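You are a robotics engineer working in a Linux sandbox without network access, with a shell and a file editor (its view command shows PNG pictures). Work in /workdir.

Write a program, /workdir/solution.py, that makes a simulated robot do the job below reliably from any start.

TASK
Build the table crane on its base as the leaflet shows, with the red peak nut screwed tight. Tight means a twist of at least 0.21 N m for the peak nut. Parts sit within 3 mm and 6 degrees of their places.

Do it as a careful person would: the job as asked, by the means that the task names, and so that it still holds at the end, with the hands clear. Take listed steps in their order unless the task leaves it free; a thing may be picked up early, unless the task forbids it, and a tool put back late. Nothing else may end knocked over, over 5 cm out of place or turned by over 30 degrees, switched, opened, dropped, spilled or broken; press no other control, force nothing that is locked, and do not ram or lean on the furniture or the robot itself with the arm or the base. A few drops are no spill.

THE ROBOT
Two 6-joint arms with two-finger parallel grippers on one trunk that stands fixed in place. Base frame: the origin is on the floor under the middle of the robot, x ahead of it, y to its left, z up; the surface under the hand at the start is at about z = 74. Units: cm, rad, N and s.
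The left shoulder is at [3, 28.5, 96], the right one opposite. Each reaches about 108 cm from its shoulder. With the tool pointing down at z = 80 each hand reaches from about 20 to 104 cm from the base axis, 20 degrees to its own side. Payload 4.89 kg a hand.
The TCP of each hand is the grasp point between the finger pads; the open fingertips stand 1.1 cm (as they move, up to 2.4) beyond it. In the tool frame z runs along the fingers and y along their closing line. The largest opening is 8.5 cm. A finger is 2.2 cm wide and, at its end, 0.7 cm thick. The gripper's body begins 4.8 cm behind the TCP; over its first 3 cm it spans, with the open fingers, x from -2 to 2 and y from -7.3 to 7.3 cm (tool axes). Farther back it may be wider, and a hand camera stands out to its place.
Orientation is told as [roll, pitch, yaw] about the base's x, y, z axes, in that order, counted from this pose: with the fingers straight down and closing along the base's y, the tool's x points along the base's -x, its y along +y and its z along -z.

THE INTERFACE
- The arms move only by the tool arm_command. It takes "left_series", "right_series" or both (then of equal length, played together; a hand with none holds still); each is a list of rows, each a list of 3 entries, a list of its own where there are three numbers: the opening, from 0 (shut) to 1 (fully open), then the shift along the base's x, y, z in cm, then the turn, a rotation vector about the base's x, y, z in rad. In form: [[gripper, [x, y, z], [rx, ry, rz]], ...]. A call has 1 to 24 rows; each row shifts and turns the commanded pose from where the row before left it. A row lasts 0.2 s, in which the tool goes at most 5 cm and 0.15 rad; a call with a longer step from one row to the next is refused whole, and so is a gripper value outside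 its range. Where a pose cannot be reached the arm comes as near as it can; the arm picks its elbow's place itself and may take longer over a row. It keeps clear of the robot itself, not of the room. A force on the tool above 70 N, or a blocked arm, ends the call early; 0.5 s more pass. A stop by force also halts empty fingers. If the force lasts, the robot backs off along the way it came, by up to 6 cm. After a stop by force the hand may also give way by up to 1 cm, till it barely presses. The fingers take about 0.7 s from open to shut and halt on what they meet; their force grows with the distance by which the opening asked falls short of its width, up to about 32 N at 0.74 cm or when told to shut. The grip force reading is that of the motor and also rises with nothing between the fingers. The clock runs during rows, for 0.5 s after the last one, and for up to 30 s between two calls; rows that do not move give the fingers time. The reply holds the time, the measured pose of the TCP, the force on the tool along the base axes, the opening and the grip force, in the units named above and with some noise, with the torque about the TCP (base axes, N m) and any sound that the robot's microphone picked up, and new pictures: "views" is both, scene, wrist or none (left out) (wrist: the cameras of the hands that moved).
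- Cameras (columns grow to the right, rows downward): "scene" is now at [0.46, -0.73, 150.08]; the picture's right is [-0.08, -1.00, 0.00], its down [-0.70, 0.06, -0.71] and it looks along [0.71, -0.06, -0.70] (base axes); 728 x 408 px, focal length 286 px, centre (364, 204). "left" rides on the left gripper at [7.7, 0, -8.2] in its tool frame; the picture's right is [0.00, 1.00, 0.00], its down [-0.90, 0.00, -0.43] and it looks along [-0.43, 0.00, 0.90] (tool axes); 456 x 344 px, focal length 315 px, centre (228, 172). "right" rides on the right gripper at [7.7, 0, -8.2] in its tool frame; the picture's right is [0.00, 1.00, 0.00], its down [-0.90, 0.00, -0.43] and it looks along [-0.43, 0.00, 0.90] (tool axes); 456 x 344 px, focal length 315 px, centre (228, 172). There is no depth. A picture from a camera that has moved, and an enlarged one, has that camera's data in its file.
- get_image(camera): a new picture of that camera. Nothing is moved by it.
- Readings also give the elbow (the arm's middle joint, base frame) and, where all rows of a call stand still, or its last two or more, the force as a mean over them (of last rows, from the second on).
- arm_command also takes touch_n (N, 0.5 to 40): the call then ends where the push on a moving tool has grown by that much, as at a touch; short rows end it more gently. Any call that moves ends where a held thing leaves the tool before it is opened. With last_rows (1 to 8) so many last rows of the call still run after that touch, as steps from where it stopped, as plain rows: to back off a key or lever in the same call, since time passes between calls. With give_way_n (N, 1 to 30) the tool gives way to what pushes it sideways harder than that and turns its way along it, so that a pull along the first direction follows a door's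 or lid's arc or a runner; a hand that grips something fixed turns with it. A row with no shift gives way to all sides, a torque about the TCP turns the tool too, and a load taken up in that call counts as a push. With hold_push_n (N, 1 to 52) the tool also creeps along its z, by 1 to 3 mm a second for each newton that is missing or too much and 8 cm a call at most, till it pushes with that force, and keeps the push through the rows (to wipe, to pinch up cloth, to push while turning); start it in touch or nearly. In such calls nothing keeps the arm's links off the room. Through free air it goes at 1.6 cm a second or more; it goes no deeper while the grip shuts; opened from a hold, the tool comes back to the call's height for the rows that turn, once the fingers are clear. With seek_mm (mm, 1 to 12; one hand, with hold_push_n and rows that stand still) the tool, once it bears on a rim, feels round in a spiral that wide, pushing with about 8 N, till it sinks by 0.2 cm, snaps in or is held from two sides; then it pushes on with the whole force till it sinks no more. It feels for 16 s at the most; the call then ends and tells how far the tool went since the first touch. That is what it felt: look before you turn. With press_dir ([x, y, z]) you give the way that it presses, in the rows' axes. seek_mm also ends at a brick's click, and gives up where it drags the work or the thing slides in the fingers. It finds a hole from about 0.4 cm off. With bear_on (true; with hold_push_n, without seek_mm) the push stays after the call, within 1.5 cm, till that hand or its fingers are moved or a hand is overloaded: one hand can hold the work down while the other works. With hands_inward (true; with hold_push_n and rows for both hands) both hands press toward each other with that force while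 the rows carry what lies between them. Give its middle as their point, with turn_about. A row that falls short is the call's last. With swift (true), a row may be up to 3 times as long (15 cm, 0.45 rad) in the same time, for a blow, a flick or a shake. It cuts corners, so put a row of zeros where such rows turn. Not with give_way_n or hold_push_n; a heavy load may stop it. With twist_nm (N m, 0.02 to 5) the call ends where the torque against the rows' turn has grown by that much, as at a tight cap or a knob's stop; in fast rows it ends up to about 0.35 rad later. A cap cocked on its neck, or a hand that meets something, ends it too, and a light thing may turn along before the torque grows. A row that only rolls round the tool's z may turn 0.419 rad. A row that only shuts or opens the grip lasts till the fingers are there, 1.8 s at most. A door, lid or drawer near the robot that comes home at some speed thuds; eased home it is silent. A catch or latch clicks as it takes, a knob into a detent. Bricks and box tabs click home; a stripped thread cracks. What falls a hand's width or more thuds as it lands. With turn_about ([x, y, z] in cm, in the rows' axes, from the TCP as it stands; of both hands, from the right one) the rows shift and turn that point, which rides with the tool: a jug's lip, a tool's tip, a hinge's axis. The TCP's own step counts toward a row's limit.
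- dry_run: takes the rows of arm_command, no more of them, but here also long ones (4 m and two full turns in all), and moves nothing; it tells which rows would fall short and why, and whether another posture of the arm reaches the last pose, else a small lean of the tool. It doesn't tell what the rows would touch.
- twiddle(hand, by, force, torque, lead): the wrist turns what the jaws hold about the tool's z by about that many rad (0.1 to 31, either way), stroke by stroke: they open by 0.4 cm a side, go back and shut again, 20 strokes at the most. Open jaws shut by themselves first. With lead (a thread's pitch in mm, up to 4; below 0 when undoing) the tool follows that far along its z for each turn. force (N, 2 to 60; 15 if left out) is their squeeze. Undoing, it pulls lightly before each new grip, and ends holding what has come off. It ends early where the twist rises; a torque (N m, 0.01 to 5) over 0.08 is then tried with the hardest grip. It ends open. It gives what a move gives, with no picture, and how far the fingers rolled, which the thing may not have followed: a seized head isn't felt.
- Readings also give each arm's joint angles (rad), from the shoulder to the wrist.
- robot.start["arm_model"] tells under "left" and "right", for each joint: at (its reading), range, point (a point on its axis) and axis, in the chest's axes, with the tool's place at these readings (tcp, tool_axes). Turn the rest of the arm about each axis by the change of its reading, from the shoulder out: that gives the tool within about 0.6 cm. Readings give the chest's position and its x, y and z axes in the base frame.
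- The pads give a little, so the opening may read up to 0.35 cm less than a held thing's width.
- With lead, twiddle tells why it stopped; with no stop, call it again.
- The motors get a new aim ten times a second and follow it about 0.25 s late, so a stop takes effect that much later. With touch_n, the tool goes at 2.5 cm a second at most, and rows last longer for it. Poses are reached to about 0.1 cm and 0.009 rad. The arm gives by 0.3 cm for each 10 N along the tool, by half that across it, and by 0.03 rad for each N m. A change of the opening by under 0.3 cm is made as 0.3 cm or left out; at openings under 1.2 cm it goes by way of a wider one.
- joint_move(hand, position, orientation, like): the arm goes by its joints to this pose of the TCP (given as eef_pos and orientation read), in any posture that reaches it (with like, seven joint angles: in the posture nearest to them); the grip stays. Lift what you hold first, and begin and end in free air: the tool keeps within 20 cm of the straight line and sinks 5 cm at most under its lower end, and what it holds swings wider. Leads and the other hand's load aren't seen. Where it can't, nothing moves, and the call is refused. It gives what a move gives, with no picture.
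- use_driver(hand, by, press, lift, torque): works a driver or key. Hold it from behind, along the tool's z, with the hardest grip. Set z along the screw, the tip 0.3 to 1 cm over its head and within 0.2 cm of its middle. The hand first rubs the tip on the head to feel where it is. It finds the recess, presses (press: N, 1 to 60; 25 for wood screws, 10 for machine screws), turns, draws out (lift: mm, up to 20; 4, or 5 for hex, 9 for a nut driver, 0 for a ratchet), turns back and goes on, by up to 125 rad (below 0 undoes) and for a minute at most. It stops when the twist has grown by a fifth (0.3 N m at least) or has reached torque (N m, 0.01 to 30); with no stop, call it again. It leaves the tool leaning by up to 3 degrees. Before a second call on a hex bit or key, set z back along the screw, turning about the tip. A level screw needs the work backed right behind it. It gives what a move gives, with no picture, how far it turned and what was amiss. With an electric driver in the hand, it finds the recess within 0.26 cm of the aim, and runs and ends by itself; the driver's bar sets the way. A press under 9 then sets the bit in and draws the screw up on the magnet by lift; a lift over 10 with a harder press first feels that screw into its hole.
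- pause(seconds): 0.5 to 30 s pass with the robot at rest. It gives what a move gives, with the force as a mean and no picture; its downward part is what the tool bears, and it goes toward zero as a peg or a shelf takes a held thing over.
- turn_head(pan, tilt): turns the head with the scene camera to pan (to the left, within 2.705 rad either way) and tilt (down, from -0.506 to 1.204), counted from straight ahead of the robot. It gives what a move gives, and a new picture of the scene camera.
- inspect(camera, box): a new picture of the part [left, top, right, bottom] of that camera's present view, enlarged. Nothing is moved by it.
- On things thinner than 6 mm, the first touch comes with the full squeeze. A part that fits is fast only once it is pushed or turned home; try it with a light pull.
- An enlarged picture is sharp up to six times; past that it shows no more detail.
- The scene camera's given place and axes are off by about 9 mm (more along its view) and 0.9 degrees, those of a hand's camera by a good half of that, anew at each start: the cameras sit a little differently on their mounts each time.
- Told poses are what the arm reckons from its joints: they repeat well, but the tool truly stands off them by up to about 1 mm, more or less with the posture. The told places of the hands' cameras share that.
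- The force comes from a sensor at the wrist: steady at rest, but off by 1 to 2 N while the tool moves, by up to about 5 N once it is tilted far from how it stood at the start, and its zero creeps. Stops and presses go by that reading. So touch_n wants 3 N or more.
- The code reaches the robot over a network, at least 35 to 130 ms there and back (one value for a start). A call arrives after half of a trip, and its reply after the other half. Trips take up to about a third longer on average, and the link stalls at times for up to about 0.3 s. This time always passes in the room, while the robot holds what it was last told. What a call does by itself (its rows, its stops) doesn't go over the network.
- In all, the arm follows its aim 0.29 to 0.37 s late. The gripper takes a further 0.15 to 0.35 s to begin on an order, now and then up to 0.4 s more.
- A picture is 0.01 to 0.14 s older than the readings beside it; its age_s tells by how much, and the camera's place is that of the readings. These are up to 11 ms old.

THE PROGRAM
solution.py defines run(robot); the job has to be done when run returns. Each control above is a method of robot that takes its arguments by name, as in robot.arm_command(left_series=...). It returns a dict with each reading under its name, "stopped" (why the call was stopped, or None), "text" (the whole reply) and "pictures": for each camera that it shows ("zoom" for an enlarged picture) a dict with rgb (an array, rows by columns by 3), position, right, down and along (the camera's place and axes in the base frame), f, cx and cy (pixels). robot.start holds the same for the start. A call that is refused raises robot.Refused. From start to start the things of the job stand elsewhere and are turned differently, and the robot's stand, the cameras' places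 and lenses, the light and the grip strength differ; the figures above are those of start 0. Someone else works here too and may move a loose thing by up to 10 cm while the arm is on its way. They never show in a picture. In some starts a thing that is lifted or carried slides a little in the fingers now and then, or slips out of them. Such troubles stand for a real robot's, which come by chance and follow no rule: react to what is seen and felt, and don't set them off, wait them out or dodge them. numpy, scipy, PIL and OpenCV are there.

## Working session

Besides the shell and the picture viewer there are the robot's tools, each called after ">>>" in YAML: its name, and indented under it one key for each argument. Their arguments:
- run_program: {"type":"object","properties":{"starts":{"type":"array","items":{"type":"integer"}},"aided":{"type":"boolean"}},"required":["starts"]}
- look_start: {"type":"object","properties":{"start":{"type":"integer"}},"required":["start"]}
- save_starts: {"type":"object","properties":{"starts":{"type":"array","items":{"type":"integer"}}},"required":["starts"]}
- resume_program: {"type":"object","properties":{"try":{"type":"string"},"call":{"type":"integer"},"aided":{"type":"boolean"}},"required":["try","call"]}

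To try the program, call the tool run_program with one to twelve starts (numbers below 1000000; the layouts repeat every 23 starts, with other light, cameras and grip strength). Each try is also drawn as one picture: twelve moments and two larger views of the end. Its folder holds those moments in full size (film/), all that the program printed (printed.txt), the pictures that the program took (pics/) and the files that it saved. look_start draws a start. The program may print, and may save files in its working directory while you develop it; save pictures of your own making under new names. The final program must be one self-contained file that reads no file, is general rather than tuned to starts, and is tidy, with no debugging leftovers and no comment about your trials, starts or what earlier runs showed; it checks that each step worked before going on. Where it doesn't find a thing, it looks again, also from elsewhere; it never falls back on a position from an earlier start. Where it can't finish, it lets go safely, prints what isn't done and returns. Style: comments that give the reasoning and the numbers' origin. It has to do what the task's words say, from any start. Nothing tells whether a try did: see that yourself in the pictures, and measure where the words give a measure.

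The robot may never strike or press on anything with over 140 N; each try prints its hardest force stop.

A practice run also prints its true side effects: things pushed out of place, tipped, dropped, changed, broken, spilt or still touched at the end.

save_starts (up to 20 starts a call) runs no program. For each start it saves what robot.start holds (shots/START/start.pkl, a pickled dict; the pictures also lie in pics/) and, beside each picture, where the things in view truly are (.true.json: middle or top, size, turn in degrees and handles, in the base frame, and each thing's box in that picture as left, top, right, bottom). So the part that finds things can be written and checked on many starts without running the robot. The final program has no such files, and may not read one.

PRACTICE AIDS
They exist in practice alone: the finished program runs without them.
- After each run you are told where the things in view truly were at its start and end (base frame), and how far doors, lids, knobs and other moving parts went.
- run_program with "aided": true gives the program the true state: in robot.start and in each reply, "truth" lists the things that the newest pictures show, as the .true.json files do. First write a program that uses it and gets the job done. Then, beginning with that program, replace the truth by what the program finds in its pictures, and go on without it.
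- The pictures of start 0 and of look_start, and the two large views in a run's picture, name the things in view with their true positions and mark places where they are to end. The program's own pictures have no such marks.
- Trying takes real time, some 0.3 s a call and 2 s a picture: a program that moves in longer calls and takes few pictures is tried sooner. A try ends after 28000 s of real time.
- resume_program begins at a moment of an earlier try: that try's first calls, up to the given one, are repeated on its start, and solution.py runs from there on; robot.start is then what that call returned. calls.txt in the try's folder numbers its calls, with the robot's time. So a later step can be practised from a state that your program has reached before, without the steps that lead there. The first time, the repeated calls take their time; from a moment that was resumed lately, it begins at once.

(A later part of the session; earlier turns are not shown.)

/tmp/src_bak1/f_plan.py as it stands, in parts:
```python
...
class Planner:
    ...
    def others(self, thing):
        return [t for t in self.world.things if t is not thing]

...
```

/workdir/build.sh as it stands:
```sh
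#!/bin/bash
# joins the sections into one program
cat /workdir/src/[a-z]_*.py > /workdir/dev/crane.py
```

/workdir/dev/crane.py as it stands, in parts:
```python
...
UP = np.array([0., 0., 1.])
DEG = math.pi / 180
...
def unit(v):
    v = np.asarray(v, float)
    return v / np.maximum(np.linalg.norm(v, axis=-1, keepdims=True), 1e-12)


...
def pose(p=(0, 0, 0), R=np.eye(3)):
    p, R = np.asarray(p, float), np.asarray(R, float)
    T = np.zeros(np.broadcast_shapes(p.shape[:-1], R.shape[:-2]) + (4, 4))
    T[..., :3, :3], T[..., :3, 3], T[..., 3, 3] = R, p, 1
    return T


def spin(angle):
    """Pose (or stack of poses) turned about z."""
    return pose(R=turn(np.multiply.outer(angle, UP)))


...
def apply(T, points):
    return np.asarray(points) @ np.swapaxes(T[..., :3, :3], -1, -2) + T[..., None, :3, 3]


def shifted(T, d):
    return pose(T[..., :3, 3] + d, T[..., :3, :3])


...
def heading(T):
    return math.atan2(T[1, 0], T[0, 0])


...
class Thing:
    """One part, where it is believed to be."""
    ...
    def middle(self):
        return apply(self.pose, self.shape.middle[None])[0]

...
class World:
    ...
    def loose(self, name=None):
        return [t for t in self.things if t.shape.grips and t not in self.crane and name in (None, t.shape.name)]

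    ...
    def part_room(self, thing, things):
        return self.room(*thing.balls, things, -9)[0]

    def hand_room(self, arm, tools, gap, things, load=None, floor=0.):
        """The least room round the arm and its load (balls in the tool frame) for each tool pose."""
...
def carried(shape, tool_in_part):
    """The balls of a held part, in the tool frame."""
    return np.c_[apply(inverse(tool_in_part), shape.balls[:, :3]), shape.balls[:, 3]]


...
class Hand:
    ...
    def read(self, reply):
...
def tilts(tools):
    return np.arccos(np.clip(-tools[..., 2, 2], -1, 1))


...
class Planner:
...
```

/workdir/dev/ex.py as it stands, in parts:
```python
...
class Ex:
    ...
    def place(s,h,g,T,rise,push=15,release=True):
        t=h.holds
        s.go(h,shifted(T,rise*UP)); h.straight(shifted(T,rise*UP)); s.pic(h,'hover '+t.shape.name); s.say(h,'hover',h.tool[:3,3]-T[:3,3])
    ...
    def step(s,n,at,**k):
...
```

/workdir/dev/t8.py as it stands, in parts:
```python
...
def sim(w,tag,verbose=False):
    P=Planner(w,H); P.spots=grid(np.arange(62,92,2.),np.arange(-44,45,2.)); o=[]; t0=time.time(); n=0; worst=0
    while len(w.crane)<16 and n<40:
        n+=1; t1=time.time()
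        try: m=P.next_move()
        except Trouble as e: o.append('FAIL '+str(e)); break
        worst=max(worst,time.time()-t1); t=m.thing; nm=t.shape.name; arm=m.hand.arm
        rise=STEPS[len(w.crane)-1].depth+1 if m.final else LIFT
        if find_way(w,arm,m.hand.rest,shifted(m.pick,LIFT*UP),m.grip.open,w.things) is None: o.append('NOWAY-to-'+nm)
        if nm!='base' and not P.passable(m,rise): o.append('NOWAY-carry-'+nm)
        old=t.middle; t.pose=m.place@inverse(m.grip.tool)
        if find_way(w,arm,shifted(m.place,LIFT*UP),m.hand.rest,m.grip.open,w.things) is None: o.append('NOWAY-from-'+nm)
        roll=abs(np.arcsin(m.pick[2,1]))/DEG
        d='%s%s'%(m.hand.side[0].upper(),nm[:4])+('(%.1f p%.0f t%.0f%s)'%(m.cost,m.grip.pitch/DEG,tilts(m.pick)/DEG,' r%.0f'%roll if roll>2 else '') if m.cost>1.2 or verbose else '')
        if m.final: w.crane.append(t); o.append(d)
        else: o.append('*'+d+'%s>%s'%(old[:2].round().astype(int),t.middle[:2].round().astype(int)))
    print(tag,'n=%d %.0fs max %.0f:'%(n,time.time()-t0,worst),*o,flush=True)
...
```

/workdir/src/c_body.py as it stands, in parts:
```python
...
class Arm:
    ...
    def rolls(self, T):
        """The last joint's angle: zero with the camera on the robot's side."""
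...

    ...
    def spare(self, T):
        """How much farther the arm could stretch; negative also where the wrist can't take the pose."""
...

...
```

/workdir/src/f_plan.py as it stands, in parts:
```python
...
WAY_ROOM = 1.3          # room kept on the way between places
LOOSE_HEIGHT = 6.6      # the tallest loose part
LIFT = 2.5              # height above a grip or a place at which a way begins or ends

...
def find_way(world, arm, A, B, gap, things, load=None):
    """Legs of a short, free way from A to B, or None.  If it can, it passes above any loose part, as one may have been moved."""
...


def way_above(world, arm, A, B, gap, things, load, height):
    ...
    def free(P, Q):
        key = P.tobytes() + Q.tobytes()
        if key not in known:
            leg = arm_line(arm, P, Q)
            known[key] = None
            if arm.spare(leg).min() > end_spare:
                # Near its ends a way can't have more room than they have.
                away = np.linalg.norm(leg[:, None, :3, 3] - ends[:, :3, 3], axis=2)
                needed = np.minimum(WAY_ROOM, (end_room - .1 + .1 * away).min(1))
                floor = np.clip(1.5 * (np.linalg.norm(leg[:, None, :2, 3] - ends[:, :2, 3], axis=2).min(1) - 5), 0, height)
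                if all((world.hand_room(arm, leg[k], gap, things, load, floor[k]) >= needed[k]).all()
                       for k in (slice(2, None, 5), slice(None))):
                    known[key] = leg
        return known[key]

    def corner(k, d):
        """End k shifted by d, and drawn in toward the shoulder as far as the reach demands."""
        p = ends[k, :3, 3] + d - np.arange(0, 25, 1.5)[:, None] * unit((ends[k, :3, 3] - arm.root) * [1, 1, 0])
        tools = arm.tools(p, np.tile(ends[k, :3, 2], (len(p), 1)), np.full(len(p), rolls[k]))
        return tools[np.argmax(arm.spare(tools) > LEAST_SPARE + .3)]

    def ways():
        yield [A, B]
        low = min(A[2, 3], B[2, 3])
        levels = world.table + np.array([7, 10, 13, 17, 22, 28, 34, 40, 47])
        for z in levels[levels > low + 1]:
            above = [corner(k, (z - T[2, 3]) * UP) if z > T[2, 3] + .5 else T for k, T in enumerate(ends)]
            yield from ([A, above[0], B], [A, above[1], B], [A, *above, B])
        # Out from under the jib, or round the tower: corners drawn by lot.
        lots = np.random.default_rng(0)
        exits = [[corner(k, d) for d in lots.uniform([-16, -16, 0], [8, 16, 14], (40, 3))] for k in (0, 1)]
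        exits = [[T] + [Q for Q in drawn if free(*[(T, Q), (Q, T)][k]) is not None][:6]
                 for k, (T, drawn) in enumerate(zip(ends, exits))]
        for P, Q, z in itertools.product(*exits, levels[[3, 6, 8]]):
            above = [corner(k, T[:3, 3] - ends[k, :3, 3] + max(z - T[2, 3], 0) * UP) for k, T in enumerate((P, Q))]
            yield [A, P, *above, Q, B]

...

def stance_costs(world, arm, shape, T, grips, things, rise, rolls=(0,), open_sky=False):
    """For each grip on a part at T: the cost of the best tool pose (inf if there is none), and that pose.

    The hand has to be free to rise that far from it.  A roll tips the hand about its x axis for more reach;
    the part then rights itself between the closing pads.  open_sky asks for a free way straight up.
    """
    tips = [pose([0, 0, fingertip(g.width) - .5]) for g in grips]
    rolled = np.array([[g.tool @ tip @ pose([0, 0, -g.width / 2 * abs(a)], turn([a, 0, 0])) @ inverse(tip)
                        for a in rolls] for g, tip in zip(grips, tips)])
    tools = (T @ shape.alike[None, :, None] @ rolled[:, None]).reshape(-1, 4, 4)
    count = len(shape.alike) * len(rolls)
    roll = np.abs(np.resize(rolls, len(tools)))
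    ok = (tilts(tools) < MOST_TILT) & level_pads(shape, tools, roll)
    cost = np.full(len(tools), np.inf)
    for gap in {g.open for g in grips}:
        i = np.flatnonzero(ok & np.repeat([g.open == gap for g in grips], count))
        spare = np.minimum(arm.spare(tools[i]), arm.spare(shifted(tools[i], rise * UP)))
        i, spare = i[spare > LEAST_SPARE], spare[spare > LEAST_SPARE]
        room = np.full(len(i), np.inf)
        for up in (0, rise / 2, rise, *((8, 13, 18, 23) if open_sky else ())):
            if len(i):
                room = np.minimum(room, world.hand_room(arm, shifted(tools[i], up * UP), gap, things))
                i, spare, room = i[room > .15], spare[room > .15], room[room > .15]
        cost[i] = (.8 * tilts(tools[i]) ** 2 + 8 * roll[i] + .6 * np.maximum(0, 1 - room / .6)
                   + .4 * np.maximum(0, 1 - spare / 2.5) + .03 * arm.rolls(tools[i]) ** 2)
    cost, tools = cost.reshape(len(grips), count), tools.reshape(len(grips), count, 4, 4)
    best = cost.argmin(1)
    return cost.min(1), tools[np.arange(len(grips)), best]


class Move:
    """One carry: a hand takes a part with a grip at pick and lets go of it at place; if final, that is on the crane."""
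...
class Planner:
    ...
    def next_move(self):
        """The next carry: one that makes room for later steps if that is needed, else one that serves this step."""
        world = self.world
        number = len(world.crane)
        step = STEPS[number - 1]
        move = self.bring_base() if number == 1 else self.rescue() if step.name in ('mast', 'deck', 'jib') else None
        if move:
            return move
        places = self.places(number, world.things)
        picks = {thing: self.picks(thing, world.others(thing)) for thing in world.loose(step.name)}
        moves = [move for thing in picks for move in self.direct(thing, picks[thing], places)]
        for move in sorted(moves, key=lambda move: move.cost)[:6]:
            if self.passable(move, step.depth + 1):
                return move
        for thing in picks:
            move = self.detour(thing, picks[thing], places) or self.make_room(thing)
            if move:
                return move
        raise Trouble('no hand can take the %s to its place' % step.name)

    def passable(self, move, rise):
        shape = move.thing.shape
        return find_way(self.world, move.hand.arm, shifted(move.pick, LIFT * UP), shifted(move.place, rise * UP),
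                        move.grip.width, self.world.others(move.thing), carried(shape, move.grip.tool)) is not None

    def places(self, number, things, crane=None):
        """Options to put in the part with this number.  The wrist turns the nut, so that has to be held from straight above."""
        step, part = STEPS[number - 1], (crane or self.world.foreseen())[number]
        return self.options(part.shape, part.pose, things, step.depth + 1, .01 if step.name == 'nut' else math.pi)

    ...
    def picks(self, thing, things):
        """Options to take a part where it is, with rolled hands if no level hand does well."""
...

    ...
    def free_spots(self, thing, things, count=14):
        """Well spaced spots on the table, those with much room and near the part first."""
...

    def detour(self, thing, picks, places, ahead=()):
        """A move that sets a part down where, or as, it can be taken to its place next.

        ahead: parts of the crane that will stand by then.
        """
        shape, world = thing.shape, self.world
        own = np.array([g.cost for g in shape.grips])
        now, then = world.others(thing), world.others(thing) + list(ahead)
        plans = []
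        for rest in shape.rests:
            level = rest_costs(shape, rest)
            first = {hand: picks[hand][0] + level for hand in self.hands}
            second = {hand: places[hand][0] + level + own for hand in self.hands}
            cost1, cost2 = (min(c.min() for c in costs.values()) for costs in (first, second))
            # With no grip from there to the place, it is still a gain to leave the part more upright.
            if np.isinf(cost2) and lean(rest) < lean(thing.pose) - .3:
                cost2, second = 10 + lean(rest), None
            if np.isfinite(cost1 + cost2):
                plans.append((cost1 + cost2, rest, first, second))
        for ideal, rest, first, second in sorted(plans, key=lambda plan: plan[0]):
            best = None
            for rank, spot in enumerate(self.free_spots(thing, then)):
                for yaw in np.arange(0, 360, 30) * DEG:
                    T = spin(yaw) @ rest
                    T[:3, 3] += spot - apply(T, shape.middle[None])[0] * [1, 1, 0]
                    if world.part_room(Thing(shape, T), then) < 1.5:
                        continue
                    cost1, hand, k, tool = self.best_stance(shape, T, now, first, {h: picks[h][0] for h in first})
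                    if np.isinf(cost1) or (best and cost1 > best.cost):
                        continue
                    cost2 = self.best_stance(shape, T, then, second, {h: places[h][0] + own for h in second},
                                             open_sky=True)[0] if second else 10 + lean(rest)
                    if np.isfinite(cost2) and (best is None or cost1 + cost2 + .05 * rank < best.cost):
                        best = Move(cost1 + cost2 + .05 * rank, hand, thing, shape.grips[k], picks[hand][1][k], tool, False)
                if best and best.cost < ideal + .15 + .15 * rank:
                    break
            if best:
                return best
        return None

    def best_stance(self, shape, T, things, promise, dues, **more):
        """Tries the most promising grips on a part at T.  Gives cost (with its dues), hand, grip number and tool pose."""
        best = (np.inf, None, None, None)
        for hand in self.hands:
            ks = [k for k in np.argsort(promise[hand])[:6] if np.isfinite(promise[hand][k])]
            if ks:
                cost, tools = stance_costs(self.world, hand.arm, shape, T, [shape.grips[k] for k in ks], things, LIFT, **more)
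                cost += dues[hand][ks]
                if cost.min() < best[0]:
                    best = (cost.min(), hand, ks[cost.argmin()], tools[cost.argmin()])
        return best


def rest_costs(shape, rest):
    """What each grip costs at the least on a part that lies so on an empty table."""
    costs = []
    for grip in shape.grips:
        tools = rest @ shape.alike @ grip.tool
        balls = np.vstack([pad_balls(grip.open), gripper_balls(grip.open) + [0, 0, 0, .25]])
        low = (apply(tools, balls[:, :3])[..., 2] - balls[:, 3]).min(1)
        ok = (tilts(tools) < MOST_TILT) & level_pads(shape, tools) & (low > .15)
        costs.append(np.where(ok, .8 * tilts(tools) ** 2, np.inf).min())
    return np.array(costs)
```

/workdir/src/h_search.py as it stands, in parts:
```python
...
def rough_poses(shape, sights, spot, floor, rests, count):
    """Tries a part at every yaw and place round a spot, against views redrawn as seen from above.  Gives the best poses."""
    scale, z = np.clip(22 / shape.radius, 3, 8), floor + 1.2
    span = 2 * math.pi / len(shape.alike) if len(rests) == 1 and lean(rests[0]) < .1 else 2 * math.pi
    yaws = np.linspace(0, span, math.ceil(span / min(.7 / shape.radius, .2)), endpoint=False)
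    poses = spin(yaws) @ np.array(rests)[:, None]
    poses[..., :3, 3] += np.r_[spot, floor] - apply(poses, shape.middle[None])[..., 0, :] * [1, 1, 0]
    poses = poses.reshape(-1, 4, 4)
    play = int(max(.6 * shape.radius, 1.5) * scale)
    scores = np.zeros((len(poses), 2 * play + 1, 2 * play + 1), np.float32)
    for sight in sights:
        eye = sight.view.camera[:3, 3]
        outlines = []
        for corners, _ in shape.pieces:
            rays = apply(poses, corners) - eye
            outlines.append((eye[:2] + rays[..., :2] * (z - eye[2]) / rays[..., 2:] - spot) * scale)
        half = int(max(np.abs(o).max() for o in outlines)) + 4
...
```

```bash
cd /workdir && python - <<'E'
s=open('src/f_plan.py').read()
a=s.index("    def detour("); b=s.index("    def best_stance(")
s=s[:a]+'''    def detour(self, thing, picks, places, ahead=()):
        """A move that sets a part down where, or as, it is fewer carries from its place.

        ahead: parts of the crane that will stand by then.
        """
        shape, world = thing.shape, self.world
        own = np.array([g.cost for g in shape.grips])
        levels = np.array([rest_costs(shape, k) for k in range(len(shape.rests))])
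        # What is still to pay once the part is held with a grip: its place, or another rest and so on.
        onward = {hand: places[hand][0] + own for hand in self.hands}
        for _ in shape.rests:
            from_rest = (levels + np.minimum(*onward.values())).min(1)
            by_table = (levels + from_rest[:, None]).min(0) + own + CARRY
            onward = {hand: np.minimum(cost, by_table) for hand, cost in onward.items()}
        now, then = world.others(thing), world.others(thing) + list(ahead)
        ideals = (levels + np.minimum(*(cost for cost, _ in picks.values()))).min(1) + from_rest
        spots = self.free_spots(thing, then)
        best = None
        for r in np.argsort(ideals):
            first, second = ({hand: costs[hand] + levels[r] for hand in self.hands}
                             for costs in ({hand: picks[hand][0] for hand in self.hands}, onward))
            for rank, spot in enumerate(spots):
                if np.isinf(ideals[r]) or best and best.cost < ideals[r] + .15 * rank:
                    break
                for yaw in np.arange(0, 360, 30) * DEG:
                    T = lying(shape, shape.rests[r], yaw, spot)
                    if world.part_room(Thing(shape, T), then) < 1.5:
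                        continue
                    cost, hand, k, tool = self.best_stance(shape, T, now, first, {h: picks[h][0] for h in first})
                    if np.isfinite(cost) and not (best and cost + from_rest[r] > best.cost):
                        cost += self.best_stance(shape, T, then, second, onward, open_sky=True)[0] + .05 * rank
                        move = Move(cost, hand, thing, shape.grips[k], picks[hand][1][k], tool, False)
                        if cost < (best.cost if best else np.inf) and self.passable(move, LIFT):
                            best = move
        return best

'''+s[b:]
s=s.replace('''def rest_costs(shape, rest):
    """What each grip costs at the least on a part that lies so on an empty table."""''','''def lying(shape, rest, yaw, spot):
    """The pose of a part in one of its rests, with its middle over a spot."""
    T = spin(yaw) @ rest
    return shifted(T, spot - apply(T, shape.middle[None])[..., 0, :] * [1, 1, 0])


@functools.lru_cache(None)
def rest_costs(shape, number):
    """What each grip costs at the least on a part in one of its rests on an empty table."""''')
s=s.replace("tools = rest @ shape.alike @ grip.tool","tools = shape.rests[number] @ shape.alike @ grip.tool")
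s=s.replace("LIFT = 2.5 ","CARRY = 3.              # what one more carry costs, as against a poor grip or a tilted hand\nLIFT = 2.5 ")
s=s.replace("""            yield from ([A, above[0], B], [A, above[1], B], [A, *above, B])
""","""            yield from ([A, above[0], B], [A, above[1], B], [A, *above, B])
        # A hand that is tilted far may have to be righted before it can swing round.
        for z in levels[levels > low + 4][::2]:
            above = [corner(k, max(z - T[2, 3], 0) * UP) for k, T in enumerate(ends)]
            righted = [corner(k, max(z - T[2, 3], 0) * UP, .4) for k, T in enumerate(ends)]
            yield [A, above[0], *righted, above[1], B]
""")
s=s.replace('''    def corner(k, d):
        """End k shifted by d, and drawn in toward the shoulder as far as the reach demands."""''','''    def corner(k, d, tilt=1.):
        """End k shifted by d, with that share of its tilt, and drawn in toward the shoulder as far as the reach demands."""''')
s=s.replace("np.tile(ends[k, :3, 2], (len(p), 1))","np.tile(unit(ends[k, :3, 2] * [tilt, tilt, 1]), (len(p), 1))")
open('src/f_plan.py','w').write(s)
s=open('src/h_search.py').read()
s=s.replace("""    poses = spin(yaws) @ np.array(rests)[:, None]
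    poses[..., :3, 3] += np.r_[spot, floor] - apply(poses, shape.middle[None])[..., 0, :] * [1, 1, 0]
    poses = poses.reshape(-1, 4, 4)
""","""    poses = lying(shape, np.array(rests)[:, None], yaws, np.r_[spot, floor]).reshape(-1, 4, 4)
""")
open('src/h_search.py','w').write(s)
E
./build.sh; export OMP_NUM_THREADS=1 OPENBLAS_NUM_THREADS=1; (timeout 550 python dev/t8.py 0 1 2 3 4 5 6 7 8 9 > /tmp/a.txt 2>&1 &) ; timeout 550 python dev/t8.py 10 11 12 13 14 15 16 17 18 19 > /tmp/b.txt 2>&1; sleep 15; cat /tmp/a.txt /tmp/b.txt | sed 's/[LR]slab //g; s/[LR]mast //g'
```

```text
0 n=17 11s max 2: Rdeck Rjib(1.3 p40 t40) *Rnut(4.6 p100 t0)[ 81 -24]>[ 72 -28] *Rnut(1.7 p40 t60)[ 72 -28]>[ 72 -28] Rnut Lhook Rwinc Rcab Lcoun Lcoun
1 n=17 14s max 4: Rdeck Rjib(1.6 p20 t21 r5) *Rnut(1.8 p40 t60)[ 77 -30]>[ 72 -30] NOWAY-from-nut Rnut Rhook(1.3 p40 t40) Lwinc Rcab Lcoun *Lcoun[89  6]>[66  6] Rcoun
2 n=19 15s max 2: Rdeck *Rjib[93 -6]>[62 36] Ljib *Rnut(1.8 p40 t60)[ 66 -36]>[ 66 -36] NOWAY-from-nut Rnut *Rhook[ 92 -39]>[ 74 -44] Rhook Rwinc Rcab Lcoun *Lcoun[100  16]>[68 24] Rcoun
3 n=17 20s max 10: Rdeck Ljib(2.1 p40 t40 r4) *Rnut(1.8 p40 t60)[ 66 -37]>[ 66 -36] NOWAY-from-nut Rnut Lhook Lwinc Rcab Lcoun *Lcoun[83 13]>[68 12] Rcoun
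4 n=17 11s max 3: Rdeck *Rjib(2.2 p50 t50)[95  2]>[68 40] Ljib *Rnut(2.5 p60 t40)[ 85 -39]>[ 74 -42] Rnut Rhook Rwinc Rcab Rcoun Rcoun
5 n=18 14s max 2: Rdeck Ljib *Lnut(4.7 p100 t0)[81  1]>[78 16] *Lnut(1.7 p40 t60)[78 16]>[78 16] NOWAY-to-nut Lnut *Rhook[ 85 -19]>[ 68 -28] Rhook Lwinc Rcab Lcoun Lcoun
6 n=18 15s max 2: Rdeck Ljib *Rnut(4.9 p100 t0)[86  3]>[ 62 -14] *Rnut(1.7 p40 t60)[ 62 -14]>[ 62 -14] Rnut *Rhook(1.2 p90 t10)[ 75 -13]>[ 64 -20] Rhook Lwinc Rcab Rcoun Lcoun
7 n=16 9s max 2: Rdeck Rjib *Lnut(1.8 p40 t60)[ 68 -20]>[ 66 -26] Rnut Lhook Lwinc Rcab Lcoun Lcoun
8 n=18 14s max 2: Ldeck Ljib *Rnut(4.6 p100 t0)[ 90 -13]>[ 66 -12] *Rnut(1.7 p40 t60)[ 66 -12]>[ 66 -12] NOWAY-from-nut Lnut *Rhook(1.5 p90 t10)[ 95 -29]>[ 74 -38] Rhook(1.3 p40 t40) Lwinc Lcab Lcoun Lcoun
9 n=18 13s max 2: Rdeck *Ljib(1.4 p40 t40)[96  2]>[86 44] Ljib NOWAY-from-nut *Rnut(2.5 p60 t40)[ 99 -19]>[ 74 -38] Rnut *Rhook[ 73 -14]>[ 62 -38] Rhook Lwinc Rcab Lcoun Lcoun
10 n=20 16s max 2: *Lbase[89  6]>[86  9] Rdeck Rjib(3.0 p40 t41 r8) *Rnut(5.0 p110 t10)[ 92 -12]>[ 74 -12] *Rnut(2.0 p40 t60)[ 74 -12]>[ 74 -12] Lnut NOWAY-to-hook *Rhook(1.3 p90 t10)[87 -8]>[ 74 -12] Lhook *Lwinc(1.2 p0 t0)[94 28]>[72 24] Lwinc Rcab(1.2 p30 t30) Lcoun Rcoun
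11 n=17 11s max 2: Rdeck Rjib *Rnut(4.6 p100 t0)[ 69 -40]>[ 66 -22] *Rnut(1.7 p40 t60)[ 66 -22]>[ 66 -22] Rnut Rhook(1.3 p40 t40) Lwinc Rcab Rcoun Rcoun
12 n=18 12s max 2: Rdeck Ljib *Rnut(4.6 p100 t0)[ 81 -35]>[ 74 -34] *Rnut(1.7 p40 t60)[ 74 -34]>[ 74 -34] NOWAY-from-nut Rnut *Rhook[65  0]>[ 62 -14] Rhook Lwinc Rcab Lcoun Lcoun
13 n=17 11s max 2: Rdeck *Ljib[94  7]>[62 44] Ljib *Rnut(1.9 p40 t60)[ 91 -38]>[ 76 -42] Rnut Rhook Rwinc Rcab Lcoun Lcoun
14 n=16 14s max 4: Ldeck Ljib(2.6 p50 t50 r3) *Rnut(2.5 p60 t40)[ 68 -31]>[ 62 -30] NOWAY-to-nut Lnut Lhook Lwinc Rcab(1.2 p30 t30) Lcoun Lcoun
15 n=18 17s max 7: *Rnut(4.9 p90 t10)[ 84 -11]>[ 70 -40] Rdeck *Ljib[94  3]>[90 44] Ljib *Rnut(2.4 p40 t60)[ 70 -40]>[ 70 -40] NOWAY-from-nut Rnut Lhook Lwinc Lcab Lcoun Lcoun
16 n=18 12s max 2: Ldeck Rjib *Rnut(2.1 p60 t40)[ 68 -26]>[ 68 -26] Rnut *Rhook(1.6 p90 t10)[ 81 -21]>[ 68 -22] Rhook Rwinc Rcab Lcoun *Lcoun[75 18]>[62 18] Rcoun
17 n=17 13s max 2: Lslab(1.4 p0 t5 r5) Rdeck Rjib *Rnut(2.4 p60 t40)[ 76 -27]>[ 72 -34] Rnut Rhook *Lwinc(1.8 p40 t40)[69  6]>[66 20] Lwinc Rcab Lcoun Lcoun
18 n=18 13s max 2: *Rhook(3.9 p80 t15 r15)[ 99 -15]>[62 30] Rdeck Rjib *Rnut(2.1 p60 t40)[ 70 -35]>[ 70 -34] Rnut Lhook *Lwinc[87  6]>[64  2] Rwinc Rcab Rcoun FAIL no hand can take the counterweight to its place
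19 n=17 11s max 2: Rdeck Rjib *Rnut(4.7 p100 t0)[ 88 -22]>[ 72 -28] *Rnut(1.7 p40 t60)[ 72 -28]>[ 72 -28] Rnut Rhook Lwinc Lcab Rcoun Lcoun
```

```bash
cd /workdir && cat > dev/t9.py <<'E'
from t8 import *
import t8
fw=t8.find_way
def dbg(w,arm,A,B,gap,things,load=None):
    r=fw(w,arm,A,B,gap,things,load)
    if r is None:
        E=np.array([A,B]); print('NOWAY',E[:,:3,3],'tilt',tilts(E)/DEG,'roll',arm.rolls(E),'spare',arm.spare(E),'room',w.hand_room(arm,E,gap,things),[(t.shape.name,w.hand_room(arm,E,gap,[t]).round(2)) for t in things if w.hand_room(arm,E,gap,[t]).min()<1])
        X=A if A[2,3]<B[2,3] else B
        U=shifted(X,np.arange(0,12,1.5)[:,None]*UP); print('  up',arm.spare(U),w.hand_room(arm,U,gap,things))
    return r
t8.find_way=dbg
for i in(1,5,14,10): sim(truth.world(K,i),i)
w=truth.world(K,18); P=Planner(w,H)
for t in w.loose('counterweight'):
    print(t.middle,heading(t.pose)/DEG,w.all('leaflet')[0].pose[:3,3],[c.min() for c,_ in P.picks(t,w.others(t)).values()],[c.min() for c,_ in P.picks(t,w.all('leaflet')).values()],[c.min() for c,_ in P.picks(t,[]).values()])
E
python dev/t9.py | cut -c1-400
```

```text
NOWAY [[ 82.5    -6.6   101.665]
 [ 42.    -48.    108.   ]] tilt [0. 0.] roll [-1.227  0.   ] spare [ 2.626 38.295] room [0.89 3.  ] [('nut', array([0.89, 3.  ]))]
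  up [ 2.626  2.047  1.445  0.819  0.17  -0.501 -1.193 -1.907] [0.89  1.008 2.021 3.    3.    3.    3.    3.   ]
1 n=17 16s max 4: Rslab Rslab Rslab Lslab Rmast Rmast Rmast Rdeck Rjib(1.6 p20 t21 r5) *Rnut(1.8 p40 t60)[ 77 -30]>[ 72 -30] NOWAY-from-nut Rnut Rhook(1.3 p40 t40) Lwinc Rcab Lcoun *Lcoun[89  6]>[66  6] Rcoun
NOWAY [[ 42.     48.    108.   ]
 [ 78.     16.     79.365]] tilt [0. 0.] roll [0.    0.091] spare [38.307 15.901] room [3.   0.89] [('nut', array([3.  , 0.89]))]
  up [15.901 15.712 15.49  15.234 14.946 14.625 14.272 13.888] [0.89  1.008 1.915 1.356 1.282 1.496 2.215 3.   ]
5 n=18 14s max 2: Lslab Lslab Rslab Lslab Rmast Rmast Rmast Rdeck Ljib *Lnut(4.7 p100 t0)[81  1]>[78 16] *Lnut(1.7 p40 t60)[78 16]>[78 16] NOWAY-to-nut Lnut *Rhook[ 85 -19]>[ 68 -28] Rhook Lwinc Rcab Lcoun Lcoun
NOWAY [[ 42.     48.    108.   ]
 [ 62.    -30.     79.365]] tilt [0. 0.] roll [0.    0.023] spare [38.307  1.118] room [3.   0.89] [('nut', array([3.  , 0.89]))]
  up [ 1.118  0.963  0.781  0.572  0.336  0.072 -0.218 -0.534] [0.89  1.008 2.021 3.    3.    3.    3.    3.   ]
14 n=16 15s max 4: Lslab Lslab Lslab Lslab Rmast Rmast Rmast Ldeck Ljib(2.6 p50 t50 r3) *Rnut(2.5 p60 t40)[ 68 -31]>[ 62 -30] NOWAY-to-nut Lnut Lhook Lwinc Rcab(1.2 p30 t30) Lcoun Lcoun
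NOWAY [[ 42.    -48.    108.   ]
 [ 86.69   -7.724  79.472]] tilt [0.    9.841] roll [0.    1.508] spare [38.295  5.189] room [3.    1.287] []
  up [5.189 5.029 4.84  4.623 4.377 4.102 3.8   3.47 ] [ 1.287  0.001 -1.497 -2.267 -1.396  0.102  1.602  2.727]
10 n=20 17s max 3: *Lbase[89  6]>[86  9] Rslab Lslab Lslab Lslab Lmast Lmast Rmast Rdeck Rjib(3.0 p40 t41 r8) *Rnut(5.0 p110 t10)[ 92 -12]>[ 74 -12] *Rnut(2.0 p40 t60)[ 74 -12]>[ 74 -12] Lnut NOWAY-to-hook *Rhook(1.3 p90 t10)[87 -8]>[ 74 -12] Lhook *Lwinc(1.2 p0 t0)[94 28]>[72 24] Lwinc Rcab(1.2 p30 t30) Lcoun Rcoun
[66.3 15.4 75.5] 119.0 [104.52 -16.25  74.  ] [np.float64(0.021869334607524434), np.float64(0.06552025532233967)] [np.float64(0.021869334607524434), np.float64(0.06552025532233967)] [np.float64(0.021869334607524434), np.float64(0.06552025532233967)]
[100.   -1.9  75.5] 170.0 [104.52 -16.25  74.  ] [np.float64(0.44140025820207995), np.float64(0.5233146494262707)] [np.float64(0.44140025820207995), np.float64(0.5233146494262707)] [np.float64(0.44140025820207995), np.float64(0.5233146494262707)]
```

```bash
cd /workdir && python - <<'E'
s=open('src/f_plan.py').read()
s=s.replace("needed = np.minimum(WAY_ROOM, (end_room - .1 + .1 * away).min(1))","needed = np.minimum(WAY_ROOM, (np.minimum(end_room - .1, .6) + .07 * away).min(1))")
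s=s.replace("""        for up in (0, rise / 2, rise, *((8, 13, 18, 23) if open_sky else ())):
            if len(i):
                room = np.minimum(room, world.hand_room(arm, shifted(tools[i], up * UP), gap, things))
                i, spare, room = i[room > .15], spare[room > .15], room[room > .15]
        cost[i] = (.8 * tilts(tools[i]) ** 2 + 8 * roll[i] + .6 * np.maximum(0, 1 - room / .6)
                   + .4 * np.maximum(0, 1 - spare / 2.5) + .03 * arm.rolls(tools[i]) ** 2)
""","""        for up in (0, rise / 2, rise):
            if len(i):
                room = np.minimum(room, world.hand_room(arm, shifted(tools[i], up * UP), gap, things))
                i, spare, room = i[room > .15], spare[room > .15], room[room > .15]
        if len(i):
            shut = np.min([world.hand_room(arm, shifted(tools[i], up * UP), gap, high) for up in (7, 12, 17, 22)], 0) < .8
            cost[i] = (.8 * tilts(tools[i]) ** 2 + 8 * roll[i] + .6 * np.maximum(0, 1 - room / .6) + shut * shut_cost
                       + .4 * np.maximum(0, 1 - spare / 2.5) + .03 * arm.rolls(tools[i]) ** 2)
""")
s=s.replace("rolls=(0,), open_sky=False):","rolls=(0,), shut_cost=.6):").replace("open_sky asks for a free way straight up.","shut_cost is paid where the way straight up is barred.").replace("open_sky=True","shut_cost=5")
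s=s.replace("    cost = np.full(len(tools), np.inf)\n    for gap in","    cost = np.full(len(tools), np.inf)\n    high = [t for t in things if t.middle[2] > world.table + LOOSE_HEIGHT]\n    for gap in")
s=s.replace("""        for move in sorted(moves, key=lambda move: move.cost)[:6]:
            if self.passable(move, step.depth + 1):""","""        for move in sorted(moves, key=lambda move: move.cost)[:6]:
            if self.passable(move, picks[move.thing], step.depth + 1):""")
a=s.index("    def passable("); b=s.index("    def places(")
s=s[:a]+'''    def passable(self, move, picks, rise):
        """Whether there are ways to the part and on to its place.  If there is none to it, that pick is struck off."""
        world, hand, shape, above = self.world, move.hand, move.thing.shape, shifted(move.pick, LIFT * UP)
        if not find_way(world, hand.arm, hand.rest, above, move.grip.open, world.things):
            costs, tools = picks[hand]
            costs[np.abs(tools - move.pick)[:, :3, :3].max((1, 2)) < .1] = np.inf
            return False
        return bool(find_way(world, hand.arm, above, shifted(move.place, rise * UP), move.grip.width,
                             world.others(move.thing), carried(shape, move.grip.tool)))

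'''+s[b:]
s=s.replace("""            first, second = ({hand: costs[hand] + levels[r] for hand in self.hands}
                             for costs in ({hand: picks[hand][0] for hand in self.hands}, onward))
""","")
s=s.replace("self.best_stance(shape, T, now, first, {h: picks[h][0] for h in first})","self.best_stance(shape, T, now, levels[r], {h: picks[h][0] for h in picks})")
s=s.replace("self.best_stance(shape, T, then, second, onward,","self.best_stance(shape, T, then, levels[r], onward,").replace("self.passable(move, LIFT)","self.passable(move, picks, LIFT)")
s=s.replace("def best_stance(self, shape, T, things, promise, dues, **more):","def best_stance(self, shape, T, things, least, dues, **more):")
s=s.replace("            ks = [k for k in np.argsort(promise[hand])[:6] if np.isfinite(promise[hand][k])]","            promise = least + dues[hand]\n            ks = [k for k in np.argsort(promise)[:6] if np.isfinite(promise[k])]")
open('src/f_plan.py','w').write(s)
E
./build.sh; sed -i 's/P.passable(m,rise)/True/' dev/t8.py; export OMP_NUM_THREADS=1 OPENBLAS_NUM_THREADS=1; (timeout 550 python dev/t8.py 0 1 2 3 4 5 6 7 8 9 > /tmp/a.txt 2>&1 &) ; timeout 550 python dev/t8.py 10 11 12 13 14 15 16 17 18 19 > /tmp/b.txt 2>&1; sleep 15; cat /tmp/a.txt /tmp/b.txt | sed 's/[LR]slab //g; s/[LR]mast //g' | grep -E "NOWAY|FAIL|Error|max [5-9]|max [1-9][0-9]"; cut -d: -f1 /tmp/a.txt /tmp/b.txt | tr '\n' '|'
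```

```text
1 n=17 18s max 6: Rdeck Rjib(1.6 p20 t21 r5) *Rnut(1.8 p40 t60)[ 77 -30]>[ 72 -30] Rnut Rhook(1.9 p40 t40) Lwinc Rcab Lcoun *Lcoun[89  6]>[66  6] Rcoun
15 n=18 17s max 6: *Rnut(4.9 p90 t10)[ 84 -11]>[ 70 -40] Rdeck *Ljib[94  3]>[90 44] Ljib *Rnut(2.4 p40 t60)[ 70 -40]>[ 70 -40] Rnut Lhook Lwinc Lcab Lcoun Lcoun
18 n=18 13s max 3: *Rhook(3.9 p80 t15 r15)[ 99 -15]>[62 30] Rdeck Rjib *Rnut(2.1 p60 t40)[ 70 -35]>[ 70 -34] Rnut Lhook *Lwinc[87  6]>[64  2] Rwinc Rcab Rcoun FAIL no hand can take the counterweight to its place
0 n=17 13s max 3|1 n=17 18s max 6|2 n=19 15s max 3|3 n=16 13s max 2|4 n=16 10s max 3|5 n=18 11s max 2|6 n=18 16s max 3|7 n=16 9s max 2|8 n=18 11s max 2|9 n=18 12s max 2|10 n=20 15s max 3|11 n=17 12s max 2|12 n=18 11s max 2|13 n=17 11s max 2|14 n=16 13s max 3|15 n=18 17s max 6|16 n=17 13s max 2|17 n=16 14s max 3|18 n=18 13s max 3|19 n=17 10s max 2|
```

```bash
cd /workdir && cat > dev/t9.py <<'E'
from t8 import *
wr=Planner.within_reach; pa=Planner.put_aside; de=Planner.detour
def a(s,t,th): r=wr(s,t,th); print('reach',t.shape.name,t.middle,r,[c.min() for c,_ in s.picks(t,th).values()]) if t.shape.name=='counterweight' else 0; return r
def d(s,t,picks,places,ahead=()):
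    b=[c.min() for c,_ in picks.values()]; r=de(s,t,picks,places,ahead)
    if t.shape.name=='counterweight': print('detour',t.middle,r,b,[c.min() for c,_ in picks.values()],[c.min() for c,_ in places.values()])
    return r
Planner.within_reach=a; Planner.detour=d
sim(truth.world(K,18),18)
E
python dev/t9.py | cut -c1-300
```

```text
reach counterweight [66.3 15.4 75.5] True [np.float64(0.021869334607524434), np.float64(0.06552025532233967)]
reach counterweight [100.   -1.9  75.5] True [np.float64(1.813586148209073), np.float64(inf)]
detour [100.   -1.9  75.5] None [np.float64(inf), np.float64(inf)] [np.float64(inf), np.float64(inf)] [np.float64(inf), np.float64(0.0720174574090842)]
reach counterweight [100.   -1.9  75.5] False [np.float64(inf), np.float64(inf)]
reach counterweight [100.   -1.9  75.5] False [np.float64(inf), np.float64(inf)]
18 n=18 15s max 3: Rslab Lslab Lslab Lslab *Rhook(3.9 p80 t15 r15)[ 99 -15]>[62 30] Rmast Rmast Rmast Rdeck Rjib *Rnut(2.1 p60 t40)[ 70 -35]>[ 70 -34] Rnut Lhook *Lwinc[87  6]>[64  2] Rwinc Rcab Rcoun FAIL no hand can take the counterweight to its place
```

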